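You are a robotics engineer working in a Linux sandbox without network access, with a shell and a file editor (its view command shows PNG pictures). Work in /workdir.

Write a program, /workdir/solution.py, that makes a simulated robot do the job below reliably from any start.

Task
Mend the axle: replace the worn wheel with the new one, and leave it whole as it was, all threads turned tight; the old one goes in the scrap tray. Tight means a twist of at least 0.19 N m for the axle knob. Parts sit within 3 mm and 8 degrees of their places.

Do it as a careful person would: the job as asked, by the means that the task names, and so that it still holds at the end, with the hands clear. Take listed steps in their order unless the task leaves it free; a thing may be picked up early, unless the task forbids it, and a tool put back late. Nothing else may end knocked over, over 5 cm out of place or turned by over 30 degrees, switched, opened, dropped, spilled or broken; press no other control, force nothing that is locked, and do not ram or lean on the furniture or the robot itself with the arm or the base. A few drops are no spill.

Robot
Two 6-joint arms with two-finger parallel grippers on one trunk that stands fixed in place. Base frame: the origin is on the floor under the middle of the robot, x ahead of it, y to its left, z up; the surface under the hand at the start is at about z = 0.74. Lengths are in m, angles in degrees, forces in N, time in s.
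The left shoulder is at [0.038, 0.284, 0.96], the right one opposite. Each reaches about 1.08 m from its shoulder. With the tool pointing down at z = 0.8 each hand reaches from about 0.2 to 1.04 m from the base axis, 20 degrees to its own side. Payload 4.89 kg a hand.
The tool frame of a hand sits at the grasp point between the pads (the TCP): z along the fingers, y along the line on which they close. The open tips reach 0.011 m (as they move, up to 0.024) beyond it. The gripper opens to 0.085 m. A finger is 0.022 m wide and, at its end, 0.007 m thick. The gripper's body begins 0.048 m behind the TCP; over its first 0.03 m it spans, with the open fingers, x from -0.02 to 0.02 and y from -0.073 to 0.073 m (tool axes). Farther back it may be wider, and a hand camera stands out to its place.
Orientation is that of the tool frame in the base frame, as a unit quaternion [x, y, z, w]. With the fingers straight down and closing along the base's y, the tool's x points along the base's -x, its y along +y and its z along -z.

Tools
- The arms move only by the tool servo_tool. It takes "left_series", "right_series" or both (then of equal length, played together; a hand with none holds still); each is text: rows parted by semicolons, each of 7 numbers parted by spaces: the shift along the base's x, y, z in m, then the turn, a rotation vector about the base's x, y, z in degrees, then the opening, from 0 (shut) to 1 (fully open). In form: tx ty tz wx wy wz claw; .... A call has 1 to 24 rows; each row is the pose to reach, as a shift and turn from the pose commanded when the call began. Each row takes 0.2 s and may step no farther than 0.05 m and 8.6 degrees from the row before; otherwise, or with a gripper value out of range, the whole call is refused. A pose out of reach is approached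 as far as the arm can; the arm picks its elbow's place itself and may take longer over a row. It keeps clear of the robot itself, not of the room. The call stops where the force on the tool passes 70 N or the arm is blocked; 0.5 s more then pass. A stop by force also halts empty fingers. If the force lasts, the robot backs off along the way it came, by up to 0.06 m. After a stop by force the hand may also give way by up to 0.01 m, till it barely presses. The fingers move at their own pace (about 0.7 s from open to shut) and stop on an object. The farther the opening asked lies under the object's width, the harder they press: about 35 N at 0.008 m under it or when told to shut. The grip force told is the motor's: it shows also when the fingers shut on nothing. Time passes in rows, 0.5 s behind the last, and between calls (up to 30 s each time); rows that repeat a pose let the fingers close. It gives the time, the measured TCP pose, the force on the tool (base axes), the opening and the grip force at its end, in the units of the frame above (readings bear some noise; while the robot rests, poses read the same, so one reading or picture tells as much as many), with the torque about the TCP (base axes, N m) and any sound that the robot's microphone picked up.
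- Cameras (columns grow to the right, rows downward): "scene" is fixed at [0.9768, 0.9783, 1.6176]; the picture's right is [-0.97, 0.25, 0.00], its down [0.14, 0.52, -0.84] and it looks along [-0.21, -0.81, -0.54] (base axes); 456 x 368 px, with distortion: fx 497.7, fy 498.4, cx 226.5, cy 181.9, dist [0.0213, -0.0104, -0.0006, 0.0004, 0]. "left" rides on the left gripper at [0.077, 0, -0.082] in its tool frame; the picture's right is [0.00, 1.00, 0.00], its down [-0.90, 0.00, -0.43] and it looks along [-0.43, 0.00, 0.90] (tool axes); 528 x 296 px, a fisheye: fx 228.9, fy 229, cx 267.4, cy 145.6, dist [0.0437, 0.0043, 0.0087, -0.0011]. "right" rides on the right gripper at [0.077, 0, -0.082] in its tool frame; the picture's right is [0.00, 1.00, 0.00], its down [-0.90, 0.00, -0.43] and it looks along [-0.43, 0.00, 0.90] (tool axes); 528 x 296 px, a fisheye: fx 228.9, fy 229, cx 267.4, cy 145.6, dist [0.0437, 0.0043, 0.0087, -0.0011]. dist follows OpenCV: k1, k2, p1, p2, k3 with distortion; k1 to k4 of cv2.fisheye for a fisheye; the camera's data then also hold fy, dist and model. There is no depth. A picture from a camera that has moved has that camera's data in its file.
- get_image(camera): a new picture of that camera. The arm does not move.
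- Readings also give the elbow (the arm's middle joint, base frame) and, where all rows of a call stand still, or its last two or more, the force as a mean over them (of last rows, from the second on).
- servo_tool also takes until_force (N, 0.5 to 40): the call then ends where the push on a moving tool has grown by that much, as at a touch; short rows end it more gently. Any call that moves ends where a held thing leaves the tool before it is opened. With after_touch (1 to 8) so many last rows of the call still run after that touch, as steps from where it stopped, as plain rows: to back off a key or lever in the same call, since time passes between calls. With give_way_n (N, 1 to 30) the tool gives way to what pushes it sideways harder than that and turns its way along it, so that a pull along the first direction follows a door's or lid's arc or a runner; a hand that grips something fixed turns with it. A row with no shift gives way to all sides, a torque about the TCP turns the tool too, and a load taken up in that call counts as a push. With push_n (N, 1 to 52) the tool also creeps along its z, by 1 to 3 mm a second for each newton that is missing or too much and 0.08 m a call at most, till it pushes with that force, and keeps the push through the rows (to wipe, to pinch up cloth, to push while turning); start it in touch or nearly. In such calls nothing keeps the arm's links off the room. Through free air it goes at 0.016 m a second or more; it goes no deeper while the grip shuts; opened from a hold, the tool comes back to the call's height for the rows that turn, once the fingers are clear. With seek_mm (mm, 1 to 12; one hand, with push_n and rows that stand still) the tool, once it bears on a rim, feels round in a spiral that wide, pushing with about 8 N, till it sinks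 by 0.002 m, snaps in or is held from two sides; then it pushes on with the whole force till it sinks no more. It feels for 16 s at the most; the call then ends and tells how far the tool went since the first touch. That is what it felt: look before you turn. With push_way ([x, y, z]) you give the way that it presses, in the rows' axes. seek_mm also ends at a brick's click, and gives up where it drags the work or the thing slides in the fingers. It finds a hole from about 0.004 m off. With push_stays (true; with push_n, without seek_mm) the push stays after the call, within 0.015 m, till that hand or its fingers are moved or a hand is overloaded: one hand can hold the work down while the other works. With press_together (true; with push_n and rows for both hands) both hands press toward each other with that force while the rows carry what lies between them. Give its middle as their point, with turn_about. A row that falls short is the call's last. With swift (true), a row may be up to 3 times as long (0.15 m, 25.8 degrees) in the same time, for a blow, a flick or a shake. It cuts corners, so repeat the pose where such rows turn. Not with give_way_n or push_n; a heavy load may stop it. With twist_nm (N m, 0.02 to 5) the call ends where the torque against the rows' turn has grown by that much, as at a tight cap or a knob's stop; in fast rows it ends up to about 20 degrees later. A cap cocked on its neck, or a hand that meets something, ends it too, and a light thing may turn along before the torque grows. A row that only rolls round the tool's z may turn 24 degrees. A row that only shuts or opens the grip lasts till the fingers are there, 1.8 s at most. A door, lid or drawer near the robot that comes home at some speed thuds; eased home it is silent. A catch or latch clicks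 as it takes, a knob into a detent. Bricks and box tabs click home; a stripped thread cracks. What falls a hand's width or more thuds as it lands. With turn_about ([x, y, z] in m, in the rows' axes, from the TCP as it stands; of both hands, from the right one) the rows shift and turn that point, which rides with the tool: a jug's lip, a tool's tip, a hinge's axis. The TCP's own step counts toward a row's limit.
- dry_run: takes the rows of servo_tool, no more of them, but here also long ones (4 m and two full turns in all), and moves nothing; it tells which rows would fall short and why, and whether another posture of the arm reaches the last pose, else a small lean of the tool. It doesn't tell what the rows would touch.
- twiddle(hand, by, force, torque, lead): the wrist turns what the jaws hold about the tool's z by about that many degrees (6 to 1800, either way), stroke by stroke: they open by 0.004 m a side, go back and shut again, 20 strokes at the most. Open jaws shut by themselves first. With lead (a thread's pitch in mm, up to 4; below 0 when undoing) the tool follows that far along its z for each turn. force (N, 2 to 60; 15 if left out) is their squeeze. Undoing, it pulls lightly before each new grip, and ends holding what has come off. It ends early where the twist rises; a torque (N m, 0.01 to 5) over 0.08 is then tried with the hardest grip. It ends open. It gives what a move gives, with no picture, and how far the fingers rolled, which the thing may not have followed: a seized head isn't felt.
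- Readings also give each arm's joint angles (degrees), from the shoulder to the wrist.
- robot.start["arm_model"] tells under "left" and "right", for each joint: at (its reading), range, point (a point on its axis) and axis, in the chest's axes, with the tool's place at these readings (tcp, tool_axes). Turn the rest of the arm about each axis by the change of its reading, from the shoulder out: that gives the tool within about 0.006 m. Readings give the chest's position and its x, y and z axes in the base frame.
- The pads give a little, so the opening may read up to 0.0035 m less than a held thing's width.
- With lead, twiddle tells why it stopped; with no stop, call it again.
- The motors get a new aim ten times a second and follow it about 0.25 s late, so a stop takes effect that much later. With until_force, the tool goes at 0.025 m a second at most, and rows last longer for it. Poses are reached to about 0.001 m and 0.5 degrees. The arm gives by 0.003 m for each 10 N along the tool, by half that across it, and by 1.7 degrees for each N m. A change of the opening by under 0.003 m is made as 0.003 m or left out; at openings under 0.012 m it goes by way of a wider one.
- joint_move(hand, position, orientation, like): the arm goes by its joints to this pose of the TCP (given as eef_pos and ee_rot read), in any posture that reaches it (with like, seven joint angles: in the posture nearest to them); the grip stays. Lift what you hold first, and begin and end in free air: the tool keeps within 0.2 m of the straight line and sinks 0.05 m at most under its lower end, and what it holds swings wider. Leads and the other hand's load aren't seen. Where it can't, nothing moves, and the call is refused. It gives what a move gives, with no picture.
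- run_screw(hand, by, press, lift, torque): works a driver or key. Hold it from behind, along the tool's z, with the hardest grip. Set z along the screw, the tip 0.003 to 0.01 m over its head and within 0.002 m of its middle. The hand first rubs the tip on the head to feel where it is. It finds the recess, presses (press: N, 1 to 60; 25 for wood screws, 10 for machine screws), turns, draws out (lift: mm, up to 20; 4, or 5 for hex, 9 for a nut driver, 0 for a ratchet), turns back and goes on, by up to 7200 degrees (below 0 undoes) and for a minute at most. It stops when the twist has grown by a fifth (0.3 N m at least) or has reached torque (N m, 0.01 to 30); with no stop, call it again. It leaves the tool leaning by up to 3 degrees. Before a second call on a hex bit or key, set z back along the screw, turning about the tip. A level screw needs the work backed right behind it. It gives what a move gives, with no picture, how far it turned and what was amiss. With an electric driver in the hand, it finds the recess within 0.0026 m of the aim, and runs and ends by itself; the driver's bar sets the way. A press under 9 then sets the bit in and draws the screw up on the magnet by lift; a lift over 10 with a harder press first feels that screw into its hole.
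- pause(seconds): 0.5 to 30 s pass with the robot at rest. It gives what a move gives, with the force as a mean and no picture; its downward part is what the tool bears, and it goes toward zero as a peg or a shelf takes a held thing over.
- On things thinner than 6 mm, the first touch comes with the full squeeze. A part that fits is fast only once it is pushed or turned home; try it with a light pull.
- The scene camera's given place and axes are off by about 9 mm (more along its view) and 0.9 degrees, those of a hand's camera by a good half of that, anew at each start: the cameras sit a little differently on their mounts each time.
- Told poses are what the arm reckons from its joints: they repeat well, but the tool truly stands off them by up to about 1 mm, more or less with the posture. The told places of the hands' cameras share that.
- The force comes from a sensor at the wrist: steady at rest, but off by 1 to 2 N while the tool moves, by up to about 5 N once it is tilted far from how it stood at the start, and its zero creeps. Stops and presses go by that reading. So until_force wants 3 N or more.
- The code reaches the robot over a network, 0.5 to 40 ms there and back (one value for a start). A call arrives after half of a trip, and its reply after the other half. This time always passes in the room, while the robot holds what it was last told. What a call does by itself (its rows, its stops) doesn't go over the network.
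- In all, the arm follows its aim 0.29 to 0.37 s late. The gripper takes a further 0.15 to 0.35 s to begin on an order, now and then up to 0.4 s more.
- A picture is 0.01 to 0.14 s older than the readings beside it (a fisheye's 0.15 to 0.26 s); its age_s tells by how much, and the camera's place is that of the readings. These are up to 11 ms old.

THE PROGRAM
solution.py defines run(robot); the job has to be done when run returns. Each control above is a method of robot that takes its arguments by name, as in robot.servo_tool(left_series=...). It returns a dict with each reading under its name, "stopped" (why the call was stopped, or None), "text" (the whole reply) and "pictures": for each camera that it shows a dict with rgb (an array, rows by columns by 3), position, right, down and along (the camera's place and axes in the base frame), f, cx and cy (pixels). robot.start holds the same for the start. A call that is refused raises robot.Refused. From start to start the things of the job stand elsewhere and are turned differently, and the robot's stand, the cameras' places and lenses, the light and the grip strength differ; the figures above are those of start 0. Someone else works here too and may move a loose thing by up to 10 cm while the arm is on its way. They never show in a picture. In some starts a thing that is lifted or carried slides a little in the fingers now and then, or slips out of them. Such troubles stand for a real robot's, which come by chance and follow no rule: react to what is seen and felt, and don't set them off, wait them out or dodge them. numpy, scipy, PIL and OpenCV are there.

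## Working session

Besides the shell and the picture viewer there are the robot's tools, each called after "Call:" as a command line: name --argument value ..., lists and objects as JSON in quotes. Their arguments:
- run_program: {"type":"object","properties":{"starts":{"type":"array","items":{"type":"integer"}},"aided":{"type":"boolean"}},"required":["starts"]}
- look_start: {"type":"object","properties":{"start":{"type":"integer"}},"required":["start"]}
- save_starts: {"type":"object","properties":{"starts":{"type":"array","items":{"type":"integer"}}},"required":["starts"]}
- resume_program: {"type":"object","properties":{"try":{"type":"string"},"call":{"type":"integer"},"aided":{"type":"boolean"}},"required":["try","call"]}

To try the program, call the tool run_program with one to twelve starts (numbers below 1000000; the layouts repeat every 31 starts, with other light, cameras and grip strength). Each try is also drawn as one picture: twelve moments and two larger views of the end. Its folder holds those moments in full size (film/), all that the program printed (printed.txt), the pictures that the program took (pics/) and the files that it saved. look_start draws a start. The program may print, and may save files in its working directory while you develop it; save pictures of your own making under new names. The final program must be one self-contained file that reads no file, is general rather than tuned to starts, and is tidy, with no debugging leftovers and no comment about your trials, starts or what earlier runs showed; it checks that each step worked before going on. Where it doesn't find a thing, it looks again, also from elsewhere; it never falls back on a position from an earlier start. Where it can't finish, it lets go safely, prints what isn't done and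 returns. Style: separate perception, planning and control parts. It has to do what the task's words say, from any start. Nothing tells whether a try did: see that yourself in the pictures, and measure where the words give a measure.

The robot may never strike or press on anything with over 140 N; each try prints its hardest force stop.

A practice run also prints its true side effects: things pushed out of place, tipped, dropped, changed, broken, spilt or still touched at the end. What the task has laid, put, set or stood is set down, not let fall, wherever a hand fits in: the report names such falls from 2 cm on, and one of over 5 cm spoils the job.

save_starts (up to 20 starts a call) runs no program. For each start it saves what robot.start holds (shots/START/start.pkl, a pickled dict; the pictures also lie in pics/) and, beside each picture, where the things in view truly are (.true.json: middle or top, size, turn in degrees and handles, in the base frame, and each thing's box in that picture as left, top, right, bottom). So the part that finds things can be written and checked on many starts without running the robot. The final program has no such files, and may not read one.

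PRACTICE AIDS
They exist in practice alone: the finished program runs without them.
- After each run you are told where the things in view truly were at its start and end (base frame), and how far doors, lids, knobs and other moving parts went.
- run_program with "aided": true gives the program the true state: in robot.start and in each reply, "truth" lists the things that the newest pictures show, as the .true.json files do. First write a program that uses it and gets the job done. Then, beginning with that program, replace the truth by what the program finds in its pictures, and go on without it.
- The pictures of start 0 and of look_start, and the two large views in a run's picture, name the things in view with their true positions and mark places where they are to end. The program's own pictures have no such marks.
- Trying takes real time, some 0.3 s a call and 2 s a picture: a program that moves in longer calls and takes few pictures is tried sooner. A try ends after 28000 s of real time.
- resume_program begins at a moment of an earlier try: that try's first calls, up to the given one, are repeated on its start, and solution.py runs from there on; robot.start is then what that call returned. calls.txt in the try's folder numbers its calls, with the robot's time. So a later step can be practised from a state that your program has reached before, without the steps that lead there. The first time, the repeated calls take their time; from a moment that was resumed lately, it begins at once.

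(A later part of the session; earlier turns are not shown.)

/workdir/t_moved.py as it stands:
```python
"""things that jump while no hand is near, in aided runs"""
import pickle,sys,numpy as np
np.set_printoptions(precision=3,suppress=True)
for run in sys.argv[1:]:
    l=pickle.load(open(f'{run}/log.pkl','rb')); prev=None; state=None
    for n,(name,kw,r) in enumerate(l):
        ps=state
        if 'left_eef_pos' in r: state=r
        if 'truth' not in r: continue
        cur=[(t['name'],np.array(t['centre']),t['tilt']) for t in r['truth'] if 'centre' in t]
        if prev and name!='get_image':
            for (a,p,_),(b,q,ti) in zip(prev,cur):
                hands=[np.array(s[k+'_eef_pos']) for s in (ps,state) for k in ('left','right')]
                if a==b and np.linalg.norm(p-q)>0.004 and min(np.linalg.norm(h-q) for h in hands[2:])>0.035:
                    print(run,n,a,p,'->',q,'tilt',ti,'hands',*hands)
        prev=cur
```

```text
 217   454 put wheel axle [-0.5585 1.38 -0.0997]
 219   460 move short spacer left [0.7499 0.2492 0.7666 0 0] 0 axle None
 223   464 confirm short spacer [0.7492 0.2486 0.7474] [-0.6607 -0.5746 0] 0.9235
 231   476 slide short spacer 1.5
 235   483 thread [0.3892 0.7145 30.9] False
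 236   496 seek [-0.2108 0.3145 -0.5006] stopped in row 3 (left hand): it sank and bears again, or is held from two sides; the commanded pose is now the measured one
 237   497 thread [-0.2108 0.4145 -0.5006] False
 237   497 put short spacer axle [-0.2108 0.4145 -0.5006]
 239   503 move wheel left [0.6749 0.1742 0.7632 -7.5 0] 0 axle None
 242   506 confirm wheel [0.6741 0.1743 0.7494] [-0.7168 0.1214 0] 0.9273
 250   517 slide wheel -0.5
 254   524 thread [-0.4266 0.1063 17.5] False
 255   528 seek [-0.9266 0.5063 -0.2022] stopped in row 3 (left hand): it sank and bears again, or is held from two sides; the commanded pose is now the measured one
 256   530 thread [-0.8266 0.4063 -0.2022] False
 256   530 put wheel axle [-0.8266 0.4063 -0.2022]
 258   534 move knob left [0.6749 0.0742 0.7659 -15 0] 0 axle None
 262   539 confirm knob [0.6744 0.0745 0.7489] [-0.4154 0.2374 0] 0.9731
 270   551 slide knob -1
 273   556 thread [-0.5994 0.8722 0.3007] True
 273   556 put knob axle [-0.5994 0.8722 0.3007]
 275   560 STEP tightening the knob
 279   573 screw 319.6 [0.8006 0.1001 0.9423 -173.5 -0.1079] 0.02 None
 284   585 screw 639.7 [0.8004 0.1001 0.9411 -173.7 -0.1082] 0.04 None
 289   596 screw 959.6 [0.8006 0.0998 0.9404 -173.7 -0.1334] 0.06 None
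 294   608 screw 1280 [0.8002 0.1001 0.939 -174 -0.2526] 0.04 None
 299   620 screw 1599 [0.8004 0.1 0.9374 -173.7 -0.0063] 0.03 None
 304   631 screw 1920 [0.8001 0.0996 0.936 -173.9 -0.0121] 0.03 None
 310   646 screw 2145 [0.8 0.0998 0.935 -79.29 -0.3681] -0.15 stopped in row 7 (left hand): the torque grew by the amount asked; the commanded pose is now the measured one
 317   656 tighten 142.5 0.19 0.01
 318   657 tighten 139.1 0.25 0.01
 319   658 tighten 137.1 0.27 0.01
 320   660 tighten 135.1 0.31 0.01
 321   661 tighten 133.3 0.32 0.01
 322   662 tighten 131.5 0.34 0.01
 327   671 knob top 0.9261
 328   674 STEP checking the tray
 333   683 in tray? [0.726 -0.113 -91] [0.7393 -0.1118 0.7534] 0.8474
The axle is mended and the worn wheel is in the scrap tray.
real 938 s, sim 689 s, calls 335

start 69: the program ran to its end; ended at 645 s after 332 calls; force stops 0; side effects: none; picture: runs/016_start69/film.png
truly, at the start (base frame, m): wheel middle [0.6, 0.1, 0.789], turned -90.0 degrees; wheel middle [0.378, -0.012, 0.749], turned 168.0 degrees; long spacer middle [0.6, 0.1, 0.844], turned -90.0 degrees; wheel middle [0.6, 0.1, 0.867], turned -90.0 degrees; wheel middle [0.6, 0.1, 0.899], turned -90.0 degrees; axle knob middle [0.6, 0.1, 0.918], turned -90.0 degrees; worn wheel middle [0.6, 0.1, 0.821], turned -90.0 degrees; scrap tray top [0.606, -0.103, 0.744], turned -174.0 degrees
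truly, at the end (base frame, m): wheel middle [0.6, 0.1, 0.789], turned -88.0 degrees; wheel middle [0.599, 0.1, 0.821], turned 180.0 degrees; long spacer middle [0.6, 0.1, 0.844], turned -82.0 degrees; wheel middle [0.6, 0.1, 0.867], turned -91.0 degrees; short spacer middle [0.6, 0.101, 0.883], turned -82.0 degrees; wheel middle [0.6, 0.099, 0.899], turned -92.0 degrees; axle knob middle [0.6, 0.1, 0.918], turned -3.0 degrees; worn wheel middle [0.608, -0.117, 0.753], turned -119.0 degrees; scrap tray top [0.606, -0.103, 0.744], turned -174.0 degrees
ft [0.7192 0.131 0.7676 -52.5 35] 35 axle None
 189   368 confirm long spacer [0.7248 0.1231 0.7535] [0.7913 -1.588 0] 0.8336
 197   379 slide long spacer 0
 201   390 thread [-0.1865 0.1711 0.1027] False
 201   390 put long spacer axle [-0.1865 0.1711 0.1027]
 203   396 move wheel left [0.6931 0.2247 0.7649 0 35] 35 axle None
 207   400 confirm wheel [0.7003 0.224 0.7485] [1.244 -0.6923 0] 0.8072
 215   412 slide wheel 0
 219   421 thread [0.4986 0.0842 -0.5169] False
 219   421 put wheel axle [0.4986 0.0842 -0.5169]
 221   427 move short spacer left [0.599 0.2497 0.7657 -7.5 0] 0 axle None
 225   432 confirm short spacer [0.5983 0.2496 0.7465] [-0.6918 -0.0942 0] 0.9142
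 233   444 slide short spacer 0.5
 237   451 thread [0.8025 -0.4699 31.4] False
 238   461 seek [-0.0975 1.03 -0.4995] stopped in row 3 (left hand): it sank and bears again, or is held from two sides; the commanded pose is now the measured one
 239   463 thread [0.0025 1.03 -0.4995] False
 239   463 put short spacer axle [0.0025 1.03 -0.4995]
 241   468 move wheel left [0.474 0.1747 0.7623 -15 0] 0 axle None
 244   471 confirm wheel [0.4747 0.1744 0.7485] [0.6795 -0.3153 0] 0.936
 252   483 slide wheel -0.5
 256   491 thread [0.2407 -0.3462 -0.3992] False
 256   491 put wheel axle [0.2407 -0.3462 -0.3992]
 258   496 move knob left [0.474 0.0747 0.765 -22.5 0] 0 axle None
 262   499 confirm knob [0.475 0.0738 0.748] [0.9751 -0.9338 0] 0.9782
 270   511 slide knob -0.5
 273   516 thread [0.1159 0.1657 -0.1025] True
 273   516 put knob axle [0.1159 0.1657 -0.1025]
 275   520 STEP tightening the knob
 279   534 screw 320.2 [0.5989 0.1002 0.9417 -178.7 0.2292] 0.05 None
 284   546 screw 640.2 [0.5989 0.1001 0.9404 -178.4 0.1146] 0.03 None
 289   558 screw 960.4 [0.5992 0.0999 0.939 -178.4 -0.1146] 0.05 None
 294   569 screw 1280 [0.5992 0.1001 0.938 -178.5 -0.2306] 0.05 None
 299   581 screw 1600 [0.5994 0.0998 0.9365 -178.3 -0.0017] 0.04 None
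 304   593 screw 1920 [0.5991 0.1 0.9348 -178.1 -0.0039] 0.03 None
 310   608 screw 2145 [0.5993 0.0994 0.9341 -83.35 -0.095] -0.19 stopped in row 7 (left hand): the torque grew by the amount asked; the commanded pose is now the measured one
 317   618 tighten 137.9 0.23 0
 318   618 tighten 135.8 0.18 0
 319   620 tighten 132.4 0.33 0
 324   629 knob top 0.9256
 325   632 STEP checking the tray
 329   639 in tray? [0.605 -0.104 5] [0.6061 -0.1153 0.7525] 0.6949
The axle is mended and the worn wheel is in the scrap tray.
real 837 s, sim 645 s, calls 332

start 70: the program ran to its end; ended at 769 s after 379 calls; force stops 0; side effects: none; picture: runs/016_start70/film.png
truly, at the start (base frame, m): wheel middle [0.85, -0.1, 0.789], turned 90.0 degrees; short spacer middle [0.85, -0.1, 0.805], turned 90.0 degrees; wheel middle [0.882, 0.063, 0.749], turned 114.0 degrees; long spacer middle [0.85, -0.1, 0.844], turned 90.0 degrees; wheel middle [0.85, -0.1, 0.867], turned 90.0 degrees; short spacer middle [0.85, -0.1, 0.883], turned 90.0 degrees; wheel middle [0.85, -0.1, 0.899], turned 90.0 degrees; axle knob middle [0.85, -0.1, 0.918], turned 90.0 degrees; worn wheel middle [0.85, -0.1, 0.821], turned 90.0 degrees; scrap tray top [0.839, 0.214, 0.744], turned 77.0 degrees; axle leaflet middle [0.602, -0.096, 0.873], turned 87.0 degrees
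truly, at the end (base frame, m): wheel middle [0.85, -0.1, 0.789], turned 90.0 degrees; short spacer middle [0.85, -0.1, 0.805], turned 90.0 degrees; wheel middle [0.85, -0.1, 0.821], turned 113.0 degrees; long spacer middle [0.85, -0.1, 0.844], turned 73.0 degrees; wheel middle [0.851, -0.1, 0.867], turned 90.0 degrees; short spacer middle [0.85, -0.099, 0.883], turned 82.0 degrees; wheel middle [0.85, -0.1, 0.899], turned 92.0 degrees; axle knob middle [0.85, -0.1, 0.918], turned 174.0 degrees; worn wheel middle [0.839, 0.212, 0.753], turned 126.0 degrees; scrap tray top [0.839, 0.214, 0.744], turned 77.0 degrees
rs again, or is held from two sides; the commanded pose is now the measured one
 245   502 thread [-1.988 -1.57 0.0413] False
 245   502 put long spacer axle [-1.988 -1.57 0.0413]
 247   509 move wheel right [0.6704 -0.403 0.7646 22.5 35] 35 axle None
 251   515 confirm wheel [0.6759 -0.4011 0.7482] [0.0014 -0.3254 0] 0.8466
 259   529 slide wheel 0
 263   539 thread [-0.0415 -0.0817 -0.8395] False
 263   539 put wheel axle [-0.0415 -0.0817 -0.8395]
 265   545 move short spacer right [0.8759 -0.2508 0.7654 0 0] 0 axle None
 269   549 confirm short spacer [0.8743 -0.2513 0.7462] [-1.577 -0.5076 0] 0.8512
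 277   562 slide short spacer -0.5
 281   570 thread [0.2232 0.9691 32.4] False
 282   575 seek [-0.9768 0.2691 0] stopped in row 3 (right hand): it sank and bears again, or is held from two sides; the commanded pose is now the measured one
 283   577 thread [-0.9768 0.3691 0] False
 283   577 put short spacer axle [-0.9768 0.3691 0]
 285   582 move wheel right [0.7759 -0.3508 0.762 -7.5 0] 0 axle None
 289   587 confirm wheel [0.7755 -0.3499 0.7482] [-0.376 0.8788 0] 0.9617
 297   599 slide wheel -6.5
 301   608 thread [-0.1205 0.2573 -2.5] False
 301   608 put wheel axle [-0.1205 0.2573 -2.5]
 303   613 move knob right [0.7759 -0.2508 0.7647 22.5 0] 0 axle None
 307   617 confirm knob [0.7754 -0.2513 0.7477] [-0.4773 -0.5671 0] 0.9822
 315   629 slide knob 0
 319   635 thread [-0.7448 -0.0027 -0.2993] False
 319   635 put knob axle [-0.7448 -0.0027 -0.2993]
 321   639 STEP tightening the knob
 325   652 screw 320 [0.8507 -0.1005 0.9417 -147 -0.0651] 0.02 None
 330   665 screw 639.9 [0.8505 -0.1007 0.9407 -146.6 -0.2853] 0.02 None
 335   676 screw 959.8 [0.8505 -0.1005 0.9385 -146.6 -0.1426] 0.03 None
 340   688 screw 1280 [0.8509 -0.1002 0.9376 -146.8 0.0443] 0.02 None
 345   702 screw 1599 [0.8512 -0.1001 0.9361 -147.2 -0.1747] 0.02 None
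 350   714 screw 1919 [0.8504 -0.1005 0.9351 -147 -0.4069] 0.03 None
 356   731 screw 2146 [0.8497 -0.0999 0.9337 -53.49 -0.1531] -0.21 stopped in row 7 (right hand): the torque grew by the amount asked; the commanded pose is now the measured one
 363   741 tighten 169.6 0.21 0
 364   742 tighten 166.6 0.24 0
 365   744 tighten 165.1 0.27 0
 366   745 tighten 162.8 0.28 0
 367   746 tighten 160.9 0.32 0
 372   755 knob top 0.9254
 373   758 STEP checking the tray
 377   763 in tray? [0.841 0.212 76] [0.8402 0.2085 0.7522] 0.8105
The axle is mended and the worn wheel is in the scrap tray.
real 988 s, sim 769 s, calls 379

start 71: the program ran to its end; ended at 599 s after 312 calls; force stops 0; side effects: none; picture: runs/016_start71/film.png
truly, at the start (base frame, m): wheel middle [0.85, 0.05, 0.789], turned -90.0 degrees; wheel middle [0.922, -0.076, 0.749], turned 174.0 degrees; long spacer middle [0.85, 0.05, 0.844], turned -90.0 degrees; wheel middle [0.85, 0.05, 0.867], turned -90.0 degrees; wheel middle [0.85, 0.05, 0.899], turned -90.0 degrees; axle knob middle [0.85, 0.05, 0.918], turned -90.0 degrees; worn wheel middle [0.85, 0.05, 0.821], turned -90.0 degrees; scrap tray top [0.671, -0.148, 0.744], turned -86.0 degrees
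truly, at the end (base frame, m): wheel middle [0.85, 0.05, 0.789], turned -90.0 degrees; wheel middle [0.851, 0.05, 0.821], turned 166.0 degrees; long spacer middle [0.85, 0.05, 0.844], turned -82.0 degrees; wheel middle [0.85, 0.05, 0.867], turned -91.0 degrees; short spacer middle [0.85, 0.05, 0.883], turned -81.0 degrees; wheel middle [0.85, 0.05, 0.899], turned -91.0 degrees; axle knob middle [0.85, 0.05, 0.918], turned -3.0 degrees; worn wheel middle [0.684, -0.147, 0.753], turned -105.0 degrees; scrap tray top [0.671, -0.148, 0.744], turned -86.0 degrees
False
 164   321 put wheel axle [0.212 -0.6513 0.0983]
 166   328 move long spacer left [0.7178 0.003 0.7683 -22.5 35] 35 axle None
 170   333 confirm long spacer [0.7258 0.0002 0.7542] [0.6485 0.1673 0] 0.8562
 178   344 slide long spacer -1.5
 182   350 thread [0.2702 0.1312 78.23] False
 183   359 seek [-0.2298 0.0312 -0.2662] None
 184   360 thread [-0.3298 0.0312 -0.2662] False
 184   360 put long spacer axle [-0.3298 0.0312 -0.2662]
 186   367 move wheel left [0.6193 0.1265 0.7656 -15 35] 35 axle None
 189   371 confirm wheel [0.6262 0.1252 0.7492] [1.141 0.2238 0] 0.8171
 197   382 slide wheel -0.5
 201   391 thread [-0.4645 0.162 0.0918] False
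 201   391 put wheel axle [-0.4645 0.162 0.0918]
 203   397 move short spacer left [0.6501 0.025 0.7664 -22.5 0] 0 axle None
 206   400 confirm short spacer [0.6492 0.0258 0.7472] [-0.9004 0.8006 0] 0.9031
 214   412 slide short spacer 0
 218   420 thread [-0.3397 -0.1173 -0.0001] False
 218   420 put short spacer axle [-0.3397 -0.1173 -0.0001]
 220   425 move wheel left [0.7501 0.2 0.763 -7.5 0] 0 axle None
 224   429 confirm wheel [0.75 0.2015 0.7492] [-0.1177 1.467 0] 0.9339
 232   440 slide wheel 0
 236   448 thread [-0.09 -0.1235 -0.0994] False
 236   448 put wheel axle [-0.09 -0.1235 -0.0994]
 238   453 move knob left [0.7251 0.1 0.7657 -15 0] 0 axle None
 242   456 confirm knob [0.7254 0.1009 0.7487] [0.3176 0.878 0] 0.98
 250   468 slide knob 0
 253   473 thread [-0.3682 -0.6561 0.2991] True
 253   473 put knob axle [-0.3682 -0.6561 0.2991]
 255   476 STEP tightening the knob
 259   489 screw 319.7 [0.8495 0.0494 0.9428 -176.1 0.0039] 0.02 None
 264   500 screw 639.7 [0.8498 0.0493 0.9415 -176.3 0.1183] 0.02 None
 269   512 screw 959.8 [0.8497 0.0494 0.9404 -176.4 0.0035] 0 None
 274   523 screw 1280 [0.8492 0.0494 0.9391 -176.3 0.0037] 0.03 None
 279   534 screw 1600 [0.8494 0.0494 0.9369 -176.1 -0.1107] 0.01 None
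 284   545 screw 1920 [0.8504 0.0493 0.9353 -176.3 -0.011] 0.04 None
 290   560 screw 2146 [0.8499 0.0494 0.9352 -82.71 -0.2373] -0.23 stopped in row 7 (left hand): the torque grew by the amount asked; the commanded pose is now the measured one
 297   570 tighten 140.2 0.21 0
 298   571 tighten 137.5 0.28 0
 299   572 tighten 135.4 0.31 0
 300   573 tighten 133.6 0.32 0
 305   582 knob top 0.9261
 306   585 STEP checking the tray
 310   594 in tray? [0.671 -0.149 -85] [0.6841 -0.1461 0.7532] 0.8413
The axle is mended and the worn wheel is in the scrap tray.
real 756 s, sim 599 s, calls 312

start 72: the program ran to its end; ended at 647 s after 317 calls; force stops 0; side effects: none; picture: runs/016_start72/film.png
truly, at the start (base frame, m): wheel middle [0.65, 0.15, 0.789], turned -90.0 degrees; short spacer middle [0.65, 0.15, 0.805], turned -90.0 degrees; wheel middle [0.48, -0.009, 0.749], turned -141.0 degrees; long spacer middle [0.65, 0.15, 0.844], turned -90.0 degrees; wheel middle [0.65, 0.15, 0.867], turned -90.0 degrees; short spacer middle [0.65, 0.15, 0.883], turned -90.0 degrees; wheel middle [0.65, 0.15, 0.899], turned -90.0 degrees; axle knob middle [0.65, 0.15, 0.918], turned -90.0 degrees; worn wheel middle [0.65, 0.15, 0.821], turned -90.0 degrees; scrap tray top [0.669, -0.124, 0.744], turned -98.0 degrees
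truly, at the end (base frame, m): wheel middle [0.65, 0.15, 0.789], turned -90.0 degrees; short spacer middle [0.65, 0.15, 0.805], turned -82.0 degrees; wheel middle [0.728, 0.107, 0.749], turned 55.0 degrees; long spacer middle [0.65, 0.15, 0.826], turned -82.0 degrees; wheel middle [0.65, 0.149, 0.849], turned -90.0 degrees; short spacer middle [0.65, 0.15, 0.865], turned -83.0 degrees; wheel middle [0.65, 0.15, 0.881], turned -91.0 degrees; axle knob middle [0.65, 0.15, 0.918], turned -12.0 degrees; worn wheel middle [0.683, -0.127, 0.753], turned -83.0 degrees; scrap tray top [0.669, -0.124, 0.744], turned -98.0 degrees
ve long spacer left [0.6418 0.301 0.7681 0 35] 35 axle None
 175   358 confirm long spacer [0.6524 0.3015 0.754] [2.63 0.4619 0] 0.9449
 183   370 slide long spacer -0.5
 187   381 thread [0.6904 -0.5747 -14.24] False
 187   381 put long spacer axle [0.6904 -0.5747 -14.24]
 189   389 move wheel left [0.7747 0.182 0.7654 -90 35] 35 axle None
 193   394 confirm wheel [0.7775 0.1832 0.749] [2.812 7.21 0] 0.8332
 201   406 slide wheel 0
 205   416 thread [-0.408 0.0804 -14.28] False
 205   416 put wheel axle [-0.408 0.0804 -14.28]
 207   423 move short spacer left [0.7497 0.276 0.7662 0 0] 0 axle None
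 211   428 confirm short spacer [0.7497 0.2764 0.747] [-0.0688 0.371 0] 0.9571
 219   440 slide short spacer 0
 223   449 thread [-0.554 -0.1924 -14.1] False
 223   449 put short spacer axle [-0.554 -0.1924 -14.1]
 225   455 move wheel left [0.5247 0.226 0.7628 -7.5 0] 0 axle None
 228   458 confirm wheel [0.5246 0.2269 0.749] [-0.175 0.9356 0] 0.9523
 236   470 slide wheel -0.5
 240   477 thread [0.0514 -0.6154 16.9] False
 241   485 seek [-0.6486 -0.8154 -18.3] stopped in row 3 (left hand): it sank and bears again, or is held from two sides; the commanded pose is now the measured one
 242   487 thread [-0.6486 -0.8154 -18.3] False
 242   487 put wheel axle [-0.6486 -0.8154 -18.3]
 244   492 move knob left [0.5247 0.126 0.7655 -15 0] 0 axle None
 248   496 confirm knob [0.5254 0.1265 0.7485] [0.6701 0.5002 0] 0.978
 256   508 slide knob 0.5
 259   514 thread [-0.627 -0.6193 0.3021] True
 259   514 put knob axle [-0.627 -0.6193 0.3021]
 261   518 STEP tightening the knob
 265   531 screw 320.2 [0.6491 0.1502 0.9421 -172.4 0.1068] 0.05 None
 270   545 screw 639.6 [0.6495 0.1499 0.9409 -172.1 0.0079] 0.05 None
 275   556 screw 959.3 [0.6493 0.1502 0.9396 -172.3 0.0077] 0.04 None
 280   568 screw 1279 [0.6496 0.1502 0.9382 -172.4 0.2362] 0.05 None
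 285   581 screw 1599 [0.6496 0.1503 0.937 -172.2 0] 0.05 None
 290   593 screw 1918 [0.6494 0.1501 0.9358 -172.3 0.0077] 0.04 None
 296   608 screw 2148 [0.6501 0.1499 0.9345 -82.13 0.1505] -0.22 stopped in row 8 (left hand): the torque grew by the amount asked; the commanded pose is now the measured one
 303   619 tighten 144 0.27 0.01
 304   620 tighten 142.1 0.31 0.01
 305   621 tighten 140.2 0.34 0.01
 310   631 knob top 0.926
 311   634 STEP checking the tray
 315   642 in tray? [0.669 -0.123 81] [0.6825 -0.1234 0.753] 0.711
The axle is mended and the worn wheel is in the scrap tray.
real 812 s, sim 647 s, calls 317

start 73: the program ran to its end; ended at 687 s after 350 calls; force stops 0; side effects: none; picture: runs/016_start73/film.png
truly, at the start (base frame, m): wheel middle [0.75, 0.15, 0.789], turned -90.0 degrees; wheel middle [0.705, -0.121, 0.749], turned 51.0 degrees; long spacer middle [0.75, 0.15, 0.844], turned -90.0 degrees; wheel middle [0.75, 0.15, 0.867], turned -90.0 degrees; wheel middle [0.75, 0.15, 0.899], turned -90.0 degrees; axle knob middle [0.75, 0.15, 0.918], turned -90.0 degrees; worn wheel middle [0.75, 0.15, 0.821], turned -90.0 degrees; scrap tray top [0.86, -0.183, 0.744], turned -80.0 degrees
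truly, at the end (base frame, m): wheel middle [0.75, 0.15, 0.789], turned -90.0 degrees; wheel middle [0.75, 0.15, 0.821], turned -8.0 degrees; long spacer middle [0.75, 0.15, 0.844], turned -90.0 degrees; wheel middle [0.75, 0.15, 0.867], turned -91.0 degrees; short spacer middle [0.75, 0.15, 0.883], turned -89.0 degrees; wheel middle [0.749, 0.15, 0.899], turned -89.0 degrees; axle knob middle [0.75, 0.15, 0.918], turned -7.0 degrees; worn wheel middle [0.872, -0.181, 0.753], turned -112.0 degrees; scrap tray top [0.86, -0.183, 0.744], turned -80.0 degrees
514 -0.0508] False
 213   408 put long spacer axle [-0.5638 -0.1514 -0.0508]
 215   414 move wheel left [0.7433 0.3008 0.7651 -7.5 35] 35 axle None
 219   418 confirm wheel [0.7494 0.3011 0.7487] [0.1782 1.069 0] 0.8196
 227   431 slide wheel -0.5
 231   438 thread [0.4581 -0.1173 49.5] False
 232   459 seek [-0.3419 -0.3173 -0.5984] None
 233   460 thread [-0.1419 -0.2173 -0.4984] False
 233   460 put wheel axle [-0.1419 -0.2173 -0.4984]
 235   466 move short spacer left [0.6492 0.275 0.7659 0 0] 0 axle None
 239   471 confirm short spacer [0.6487 0.2752 0.7467] [-0.5383 0.2518 0] 0.9271
 247   483 slide short spacer 0.5
 251   492 thread [0.136 -0.0113 -0.3995] False
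 251   492 put short spacer axle [0.136 -0.0113 -0.3995]
 253   497 move wheel left [0.6242 0.075 0.7625 -22.5 0] 0 axle None
 257   501 confirm wheel [0.6229 0.0751 0.7487] [-1.311 0.0697 0] 0.9243
 265   512 slide wheel -0.5
 269   519 thread [-0.2198 -0.4513 17.7] False
 270   524 seek [-1.52 0.0487 -0.0021] stopped in row 3 (left hand): it sank and bears again, or is held from two sides; the commanded pose is now the measured one
 271   526 thread [-1.42 -0.0513 -0.0021] False
 271   526 put wheel axle [-1.42 -0.0513 -0.0021]
 273   530 move knob left [0.6242 0.175 0.7652 7.5 0] 0 axle None
 277   535 confirm knob [0.6239 0.1757 0.7482] [-0.333 0.7196 0] 0.9801
 285   546 slide knob -1
 289   552 thread [-0.4611 -0.1117 0.2009] False
 289   552 put knob axle [-0.4611 -0.1117 0.2009]
 291   556 STEP tightening the knob
 295   569 screw 319.8 [0.7492 0.1495 0.9415 -171.2 0.2285] 0.01 None
 300   581 screw 639.8 [0.7482 0.1494 0.9399 -171.3 0.1317] 0.02 None
 305   592 screw 960 [0.75 0.1497 0.9385 -171.4 0.0885] 0.02 None
 310   602 screw 1280 [0.7482 0.1494 0.9372 -171.5 0.1228] 0.03 None
 315   614 screw 1600 [0.7493 0.1496 0.9368 -170.9 0.1052] 0.02 None
 321   630 screw 1920 [0.7489 0.1494 0.9345 -171.2 0.0088] 0.01 None
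 327   648 screw 2143 [0.7501 0.1491 0.9345 -73.74 0.3438] -0.2 stopped in row 7 (left hand): the torque grew by the amount asked; the commanded pose is now the measured one
 334   658 tighten 145.2 0.2 -0.02
 335   659 tighten 142.8 0.24 -0.02
 336   660 tighten 140.6 0.29 -0.02
 337   661 tighten 139 0.29 -0.02
 338   662 tighten 136.9 0.33 -0.02
 343   671 knob top 0.9256
 344   674 STEP checking the tray
 348   681 in tray? [0.858 -0.183 -80] [0.8705 -0.1789 0.7527] 0.7559
The axle is mended and the worn wheel is in the scrap tray.
real 930 s, sim 687 s, calls 350
```

```bash
cd /workdir; sed -n '/STEP putting/,+22p' runs/016_start72/printed.txt | cut -c1-200; grep -h -c Trying runs/016_*/printed.txt | tr '\n' ' '; grep Trying runs/016_*/printed.txt | cut -c1-200; python3 t_slide.py runs/016_* | grep -v replies; python3 t_moved.py runs/016_* | cut -c1-150
```

```text
 151   310 STEP putting the axle together
 151   310 move wheel left [0.482 -0.0064 0.7715 -139.1 -55] 35 axle None
 155   317 confirm wheel [0.4834 -0.0074 0.7656] [-11.03 -11.78 0] 0.4938
 163   332 slide wheel 5
 167   342 thread [0.8089 -0.0438 16.76] False
 168   345 seek [1.709 -0.3438 4.557] stopped in row 3 (left hand): it sank and bears again, or is held from two sides; the commanded pose is now the measured one
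 169   346 thread [1.609 -0.3438 4.457] False
 169   346 put wheel axle [1.609 -0.3438 4.457]
 171   354 move long spacer left [0.6418 0.301 0.7681 0 35] 35 axle None
 175   358 confirm long spacer [0.6524 0.3015 0.754] [2.63 0.4619 0] 0.9449
 183   370 slide long spacer -0.5
 187   381 thread [0.6904 -0.5747 -14.24] False
 187   381 put long spacer axle [0.6904 -0.5747 -14.24]
 189   389 move wheel left [0.7747 0.182 0.7654 -90 35] 35 axle None
 193   394 confirm wheel [0.7775 0.1832 0.749] [2.812 7.21 0] 0.8332
 201   406 slide wheel 0
 205   416 thread [-0.408 0.0804 -14.28] False
 205   416 put wheel axle [-0.408 0.0804 -14.28]
 207   423 move short spacer left [0.7497 0.276 0.7662 0 0] 0 axle None
 211   428 confirm short spacer [0.7497 0.2764 0.747] [-0.0688 0.371 0] 0.9571
 219   440 slide short spacer 0
 223   449 thread [-0.554 -0.1924 -14.1] False
 223   449 put short spacer axle [-0.554 -0.1924 -14.1]
0 1 1 0 0 0 1 1 0 0 0 1 runs/016_start63/printed.txt:Trying again: the arm stopped on its way: stopped in row 5 (right hand): the held thing left the tool; the commanded pose is now the measured one
runs/016_start64/printed.txt:Trying again: the wheel is not where it was
runs/016_start68/printed.txt:Trying again: the long spacer is not where it was
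runs/016_start69/printed.txt:Trying again: the wheel is not where it was
runs/016_start73/printed.txt:Trying again: the arm stopped on its way: stopped in row 5 (left hand): the held thing left the tool; the commanded pose is now the measured one
runs/016_start62 158 -> 159 servo_tool worn wheel pitch 20 tool [2.3 0.4 4.8] world [-0.6 -0.2 -5.3] tilt 0 1 z 0.816
runs/016_start65 114 -> 115 servo_tool wheel pitch 35 tool [ 2.8 -0.1  3.6] world [-0.2 -0.  -4.5] tilt 0 1 z 0.983
runs/016_start65 175 -> 176 servo_tool long spacer pitch 35 tool [ 1.7  1.  -2. ] world [-2.2  1.6  0.7] tilt 0 1 z 0.972
runs/016_start66 227 -> 228 servo_tool wheel pitch 0 tool [ 0.7 -0.1 11. ] world [ -0.7  -0.  -11. ] tilt 0 0 z 0.812
runs/016_start70 293 -> 294 servo_tool wheel pitch 0 tool [ 1.  -0.1  4.5] world [-0.9 -0.3 -4.5] tilt 0 1 z 0.975
runs/016_start63 247 wheel [ 0.724 -0.277  0.799] -> [ 0.723 -0.279  0.749] tilt 0 hands [0.45  0.546 1.151] [ 0.73  -0.28   0.816] [0.45  0.546 1.151
runs/016_start64 273 wheel [ 0.776 -0.301  0.749] -> [ 0.731 -0.328  0.749] tilt 0 hands [0.45  0.545 1.15 ] [ 0.814 -0.166  0.924] [0.45  0.545 1.15 
runs/016_start68 167 long spacer [0.575 0.124 0.754] -> [0.584 0.18  0.754] tilt 0 hands [0.793 0.101 0.983] [ 0.45  -0.546  1.15 ] [0.567 0.126 0.819
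runs/016_start68 168 long spacer [0.584 0.18  0.754] -> [0.588 0.206 0.754] tilt 0 hands [0.567 0.126 0.819] [ 0.45  -0.546  1.15 ] [0.568 0.126 0.819
runs/016_start69 153 wheel [ 0.378 -0.012  0.749] -> [ 0.311 -0.016  0.749] tilt 0 hands [ 0.603 -0.113  0.839] [ 0.45  -0.546  1.15 ] [ 0.373 -0.005 
runs/016_start72 170 wheel [0.668 0.146 0.824] -> [0.715 0.099 0.763] tilt 46 hands [0.646 0.152 0.837] [ 0.45  -0.546  1.15 ] [0.646 0.152 0.837] [ 0
runs/016_start72 170 wheel [0.774 0.175 0.749] -> [0.778 0.182 0.749] tilt 0 hands [0.646 0.152 0.837] [ 0.45  -0.546  1.15 ] [0.646 0.152 0.837] [ 0.
runs/016_start72 171 wheel [0.715 0.099 0.763] -> [0.728 0.107 0.749] tilt 0 hands [0.646 0.152 0.837] [ 0.45  -0.546  1.15 ] [0.646 0.152 0.977] [ 0.
runs/016_start73 159 wheel [ 0.705 -0.121  0.799] -> [ 0.689 -0.061  0.749] tilt 0 hands [ 0.699 -0.117  0.815] [ 0.45  -0.545  1.15 ] [0.719 0.008 0.
```

```bash
cd /workdir && grep -h " new \| things \|calibrated" runs/016_*/printed.txt | cut -c1-170; grep -h confirm runs/016_*/printed.txt | awk '{print $NF, $4,$5}' | sort -n | head -8; (python3 rp.py 016_start72 016_start68 016_start63 & python3 rp.py 016_start69 016_start73 016_start65; wait)
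```

```text
  30    46 calibrated right [0.2151 1.312 -3.807 7.646 5.326 2.625] [0.7499 -0.1489 0.9176] 0.3186
  30    46 things [0.4979 -0.0229 106] [0.784 0.141 27] [0.7499 -0.1489 0] (-2.639, 1.826, -3.308, -3.647)
  30    46 new [0.7069 -0.0276 0.7492] [0 0 1] 0.9013
  30    47 calibrated right [0.4424 -0.6549 -2.61 9.625 2.967 -5.326] [0.8502 -0.2007 0.9175] 0.3843
  30    47 things [0.5542 -0.2867 101] [0.843 0.148 67] [0.8502 -0.2007 0] (-2.922, 2.266, -3.679, -4.051)
  30    47 new [0.9574 -0.0084 0.7494] [0 0 1] 0.8306
 170   347 calibrated left [0.7821 0.8799 -8.059 -0.5574 -7.766 -7.237] [0.7505 0.0238 0.7493] 0.2344
  30    46 calibrated right [-4.118 -2.633 3.327 -1.363 4.922 -2.293] [0.8494 -0.0509 0.9172] 0.3408
  30    46 things [0.6214 -0.0049 90] [0.832 0.242 -59] [0.8494 -0.0509 0] (-3.461, 3.18, -4.327, -4.765)
  30    46 new [0.9854 0.0075 0.7491] [0 0 1] 0.8476
 175   358 calibrated left [-2.773 0.5045 -0.3168 -3.01 9.671 9.941] [0.4253 0.0992 0.7491] 0.2847
  30    47 calibrated left [-0.7271 0.8094 0.2905 6.436 -2.289 6.569] [0.7997 0.0999 0.9176] 0.3888
  30    47 things [1.104 0.1559 -95] [0.853 -0.077 66] [0.7997 0.0999 0] (-2.846, 1.717, -3.644, -4.015)
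  30    47 new [0.6813 0.0015 0.7494] [0 0 1] 0.854
  30    46 calibrated left [-0.6656 3.973 10.66 0.0325 -1.315 6.947] [0.8497 0.15 0.9175] 0.3606
  30    46 things [1.206 0.1 -87] [0.912 -0.14 -61] [0.8497 0.15 0] (-2.826, 1.959, -3.55, -3.928)
  30    46 new [0.7005 0.071 0.749] [0 0 1] 0.8767
  32    48 calibrated left [-3.407 2.824 4.34 1.027 7.985 3.578] [0.6 0.1997 0.9174] 0.3221
  32    48 things [0.844 0.1237 -95] [0.622 -0.122 -71] [0.6 0.1997 0] (-2.532, 1.636, -3.235, -3.579)
  32    48 new [0.4763 0.0626 0.7489] [0 0 1] 0.8164
  30    48 calibrated left [0.8346 -4.185 -6.176 6.023 4.184 -5.791] [0.7999 0.0992 0.9175] 0.4219
  30    48 things [1.118 0.1152 -86] [0.729 -0.113 -93] [0.7999 0.0992 0] (-2.987, 2.31, -3.707, -4.077)
  30    48 new [0.8938 0.0451 0.7494] [0 0 1] 0.8288
  32    49 calibrated left [-1.108 2.225 -3.201 3.103 -2.748 -3.836] [0.599 0.0997 0.9172] 0.271
  32    49 things [0.891 0.1337 -82] [0.603 -0.101 6] [0.599 0.0997 0] (-2.614, 1.183, -3.267, -3.603)
  32    49 new [0.3776 -0.009 0.7485] [0 0 1] 0.7837
  30    48 calibrated right [-4.984 1.22 1.936 -2.023 -7.881 -9.209] [0.8509 -0.1008 0.9161] 0.2922
  30    48 things [0.6029 -0.0868 87] [0.836 0.211 77] [0.8509 -0.1008 0] (-2.917, 2.403, -3.618, -3.988)
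  30    48 new [0.8831 0.0598 0.7482] [0 0 1] 0.8333
 174   355 calibrated left [1.851 -1.682 0.7405 -0.7881 -3.597 -0.7966] [0.4255 0.0483 0.7485] 0.3374
  30    45 calibrated left [-2.447 -0.314 12.95 -3.493 -0.5435 -3.118] [0.8501 0.05 0.9179] 0.2422
  30    45 things [1.192 0.102 -91] [0.67 -0.149 -86] [0.8501 0.05 0] (-3.398, 3.067, -4.297, -4.748)
  30    45 new [0.9216 -0.0752 0.7492] [0 0 1] 0.8093
  31    48 calibrated left [-0.4978 3.113 -2.013 1.428 0.4514 4.879] [0.6497 0.151 0.9175] 0.3267
  31    48 things [1.006 0.135 -94] [0.667 -0.123 81] [0.6497 0.151 0] (-2.6, 1.828, -3.258, -3.595)
  31    48 new [0.4944 0.0044 0.7656] [0.7558 0.6548 0] 0.7036
  30    45 calibrated left [0.2893 -4.608 2.027 8.12 3.68 -2.421] [0.7492 0.15 0.9173] 0.303
  30    45 things [1.059 0.176 -95] [0.86 -0.182 -81] [0.7492 0.15 0] (-2.716, 1.761, -3.41, -3.767)
  30    45 new [0.7046 -0.1196 0.7487] [0 0 1] 0.7699
0.09318 wheel [0.3588
0.1206 wheel [0.756
0.2636 long spacer
0.4938 wheel [0.4834
0.6275 long spacer
0.6732 long spacer
0.749 long spacer
0.7634 long spacer
016_start69 42
016_start73 43
016_start65 35
016_start72 33
016_start68 43
016_start63 53
```

```bash
cd /workdir && wc -l src/*.py dev.py && cat build.sh && cat dev.py && cat src/00_head.py
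```

```text
  218 src/00_head.py
  221 src/10_perception.py
  123 src/12_rings.py
  112 src/14_parts.py
  257 src/20_planning.py
  180 src/22_moves.py
   99 src/30_control.py
  365 src/32_skills.py
  219 src/40_task.py
   35 dev.py
 1829 total
#!/bin/bash
# build.sh            dev build;  build.sh RUN CALL  dev build that replays RUN up to CALL;  build.sh final
cd /workdir
if [ "$1" = final ]; then python3 strip_notes.py; exit; fi
cat src/*.py dev.py > solution.py
if [ -n "$1" ]; then echo "RESUME = ('/workdir/runs/$1/log.pkl', $2)" >> solution.py; else echo "RESUME = None" >> solution.py; fi


# ---- development wrapper: records replies, and replays those of an earlier try before a resume
import pickle as _pickle, os as _os, time as _time, traceback as _traceback
np.set_printoptions(precision=4, suppress=True, linewidth=200)
_T = [0.0, 0]
def _fmt(a):
    if isinstance(a, (float, np.floating)): return '%.4g' % a
    if isinstance(a, np.ndarray): return '[' + ' '.join('%.4g' % round(float(v), 4) for v in a.ravel()) + ']'
    if isinstance(a, (list, tuple)): return '(' + ', '.join(map(_fmt, a)) + ')'
    return str(a)[:150]
def note(*a): print('%4d %5.0f' % (_T[1], _T[0]), *map(_fmt, a), flush=True)
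class _Recorder:
    def __init__(s, robot, old=None, upto=0):
        s.robot = robot; s.Refused = getattr(robot, 'Refused', ValueError); s.old = old; s.upto = upto
        s.start = old[0][2] if old else robot.start; s.log = [('start', {}, s.start)]
    def __getattr__(s, name):
        def call(**kw):
            n = len(s.log)
            if n <= s.upto:
                assert s.old[n][0] == name, ('replay differs', n, name, s.old[n][:2])
                r = s.old[n][2]
            else:
                r = getattr(s.robot, name)(**kw)
            s.log.append((name, kw, r)); _T[0] = r.get('t', _T[0]); _T[1] = n
            return r
        return call
_run = run
def run(robot):
    old = _pickle.load(open(RESUME[0], 'rb')) if RESUME else None
    r = _Recorder(robot, old, RESUME[1] if RESUME else 0); t0 = _time.time()
    try: _run(r)
    except Exception: _traceback.print_exc(); print(_traceback.format_exc())
    finally:
        _pickle.dump(r.log, open('log.pkl', 'wb')); print('real %.0f s, sim %.0f s, calls %d' % (_time.time() - t0, _T[0], _T[1]))
"""Mend the axle: undo the knob, unstack down to the worn wheel, scrap that wheel,
restack with the new one and turn the knob tight.

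The file has five parts: the world model, perception, planning, control and the task.
Lengths are in metres, angles in degrees and forces in newtons, all in the base frame.
"""
from contextlib import suppress
from copy import copy
from dataclasses import dataclass, field, replace
from itertools import product

import cv2
import numpy as np
from scipy.optimize import least_squares
from scipy.spatial.transform import Rotation


# ======================================================================================
# World model
# ======================================================================================

UP = np.array([0.0, 0.0, 1.0])


@dataclass(frozen=True)
class Shape:
    """A ring-shaped part: its size, its colour and the circles that show on its faces.

    A circle is (radius, channel, sign); sign is 1 where the channel is higher inside it.
    boss is the height of a narrower foot under the part's body.
    """
    name: str
    radius: float
    height: float
    colour: str
    circles: tuple
    rounding: float = 0.0
    boss: float = 0.0

    @property
    def width(self):
        return 2 * self.radius


HUB = ((0.0067, "grey", -1), (0.0102, "grey", 1))
SPACER_END = ((0.0065, "grey", -1), (0.0107, "grey", 1))
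WHEEL = Shape("wheel", 0.0256, 0.018, "yellow", HUB + ((0.0227, "yellow", -1),), 0.0042)
WORN_WHEEL = Shape("worn wheel", 0.025, 0.018, "brown", HUB, 0.003)
SHORT_SPACER = Shape("short spacer", 0.0107, 0.014, "grey", SPACER_END)
LONG_SPACER = Shape("long spacer", 0.0107, 0.028, "grey", SPACER_END)
KNOB = Shape("knob", 0.0161, 0.017, "orange", ((0.0053, "orange", -1), (0.0161, "orange", 1)), boss=0.0045)

# The whole axle from the bottom up, with the height of each part's underside over the table.
STACK = ((WHEEL, 0.040), (SHORT_SPACER, 0.058), (WHEEL, 0.072), (LONG_SPACER, 0.090),
         (WHEEL, 0.118), (SHORT_SPACER, 0.136), (WHEEL, 0.150), (KNOB, 0.169))
KNOB_TOP = STACK[-1][1] + KNOB.height
AXLE_TIP = 0.1825
AXLE_RADIUS = 0.006
THREAD_LEAD = 0.0015
THREAD_LENGTH = 0.009
JIG_HALF = np.array([0.035, 0.07])
JIG_HEIGHT = 0.027
TRAY_HALF = np.array([0.063, 0.053])
TRAY_HEIGHT = 0.03
TRAY_FLOOR = 0.004
# The leaflet stands like a tent: its half width, and its front foot, ridge and back foot.
LEAFLET_HALF = 0.21
LEAFLET_SECTION = np.array([[-0.0965, 0.0], [0.0565, 0.265], [0.0965, 0.0]])
NOMINAL_TABLE = 0.74


class Mishap(Exception):
    """A step did not work; it may be tried again after a fresh look."""


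class OutOfReach(Mishap):
    """The arm has no way to a place; nothing was moved."""


class GiveUp(Exception):
    """The job cannot be finished."""


@dataclass(eq=False)
class Part:
    """A part and what is known of it. place: axle, table, tray, hand or lost; axis points to its top."""
    shape: Shape
    seat: float
    place: str
    centre: np.ndarray
    axis: np.ndarray = field(default_factory=UP.copy)

    @property
    def upright(self):
        return self.axis[2] > 0.99


@dataclass
class World:
    """Axle as x, y; jig, tray and leaflet as x, y, yaw."""
    table: float = NOMINAL_TABLE
    axle: np.ndarray = None
    jig: np.ndarray = None
    tray: np.ndarray = None
    leaflet: np.ndarray = None
    parts: list = field(default_factory=list)

    def on_axle(self, height):
        return np.array([*self.axle, self.table + height])

    def seated_centre(self, part):
        """Where a part comes to rest when it is put on the axle; the knob rests on its thread."""
        return self.on_axle(part.seat + part.shape.height / 2 + (THREAD_LENGTH if part.shape is KNOB else 0))

    def loose_parts(self, but=None):
        return [part for part in self.parts if part.place in ("table", "tray") and part is not but]

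    def in_tray(self, points):
        return (np.abs(local(points, self.tray, self.table)[..., :2]) < TRAY_HALF).all(-1)

    def ground(self, point):
        """The height of the table, the jig or the tray's floor under a point."""
        if jig_distance(lift(point[:2], self.table), self) < -0.004:
            return self.table + JIG_HEIGHT
        return self.table + (TRAY_FLOOR if self.tray is not None and self.in_tray(point) else 0)


def unit(v):
    return v / np.maximum(np.linalg.norm(v, axis=-1, keepdims=True), 1e-12)


def heading(yaw):
    """Level unit vector(s) at this yaw."""
    a = np.radians(yaw)
    return np.stack([np.cos(a), np.sin(a), np.zeros_like(a)], -1)


def lift(xy, z):
    return np.concatenate([xy, np.full_like(xy[..., :1], z)], -1)


def placed(points, poses, z):
    """Local points (K, 3) of things standing at poses (..., x y yaw), as (..., K, 3)."""
    poses = np.asarray(poses, float)[..., None, :]
    foot = np.concatenate([poses[..., :2], np.full_like(poses[..., :1], z)], -1)
    return (foot + points[:, :1] * heading(poses[..., 2])
            + points[:, 1:2] * heading(poses[..., 2] + 90) + points[:, 2:] * UP)


def local(points, pose, z):
    """Base points in the frame of a thing standing at pose (x, y, yaw)."""
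    axes = np.array([heading(pose[2]), heading(pose[2] + 90), UP])
    return (points - [pose[0], pose[1], z]) @ axes.T


def grid(*axes):
    return np.stack(np.meshgrid(*axes, indexing="ij"), -1).reshape(-1, len(axes))


def span(half, step):
    n = int(round(half / step))
    return np.arange(-n, n + 1) * step


def box_distance(points, low, high):
    """Signed distance from points to an axis-aligned box."""
    d = np.maximum(np.asarray(low) - points, points - np.asarray(high))
    return np.linalg.norm(np.maximum(d, 0), axis=-1) + np.minimum(d.max(-1), 0)


def middle_height(shape, axis):
    """How high a part's middle is over its lowest point."""
    return shape.height / 2 * np.abs(axis[..., 2]) + shape.radius * np.hypot(axis[..., 0], axis[..., 1])


def cylinder_distance(points, centre, axis, radius, height):
    along = (points - centre) @ axis
    across = np.linalg.norm(points - centre - along[..., None] * axis, axis=-1)
    return box_distance(np.stack([across, along], -1), [-radius, -height / 2], [radius, height / 2])


def leaflet_distance(points, world):
    p = local(points, world.leaflet, world.table)
    q = p[..., 1:]
    gaps, inside = [], True
    for a, b in zip(LEAFLET_SECTION, np.roll(LEAFLET_SECTION, -1, 0)):
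        edge = b - a
        t = np.clip((q - a) @ edge / (edge @ edge), 0, 1)
        gaps.append(np.linalg.norm(q - a - t[..., None] * edge, axis=-1))
        inside = inside & ((q - a) @ [edge[1], -edge[0]] >= 0)
    section = np.min(gaps, 0) * np.where(inside, -1, 1)
    d = np.stack([section, np.abs(p[..., 0]) - LEAFLET_HALF], -1)
    return np.linalg.norm(np.maximum(d, 0), axis=-1) + np.minimum(d.max(-1), 0)


def jig_distance(points, world):
    return box_distance(local(points, world.jig, world.table), [*-JIG_HALF, -1], [*JIG_HALF, JIG_HEIGHT])


def tray_distance(points, world, hollow=False):
    p = local(points, world.tray, world.table)
    outer = box_distance(p, [*-TRAY_HALF, -1], [*TRAY_HALF, TRAY_HEIGHT])
    if not hollow:
        return outer
    inner = TRAY_HALF - 0.003
    return np.maximum(outer, -box_distance(p, [*-inner, -1], [*inner, 1]))


def in_sight(eyes, points, world):
    """Whether neither the leaflet nor the axle's stack stands between eyes and points."""
    rays = np.linspace(*np.broadcast_arrays(points, eyes), 60)[1:]
    gaps = cylinder_distance(rays, world.on_axle(AXLE_TIP / 2), UP, WHEEL.radius, AXLE_TIP - 0.01)
    gaps = np.where(np.linalg.norm(points[..., :2] - world.axle, axis=-1) < AXLE_RADIUS, 1, gaps)
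    if world.leaflet is not None:
        gaps = np.minimum(gaps, leaflet_distance(rays, world))
    return gaps.min(0) > 0.003
```

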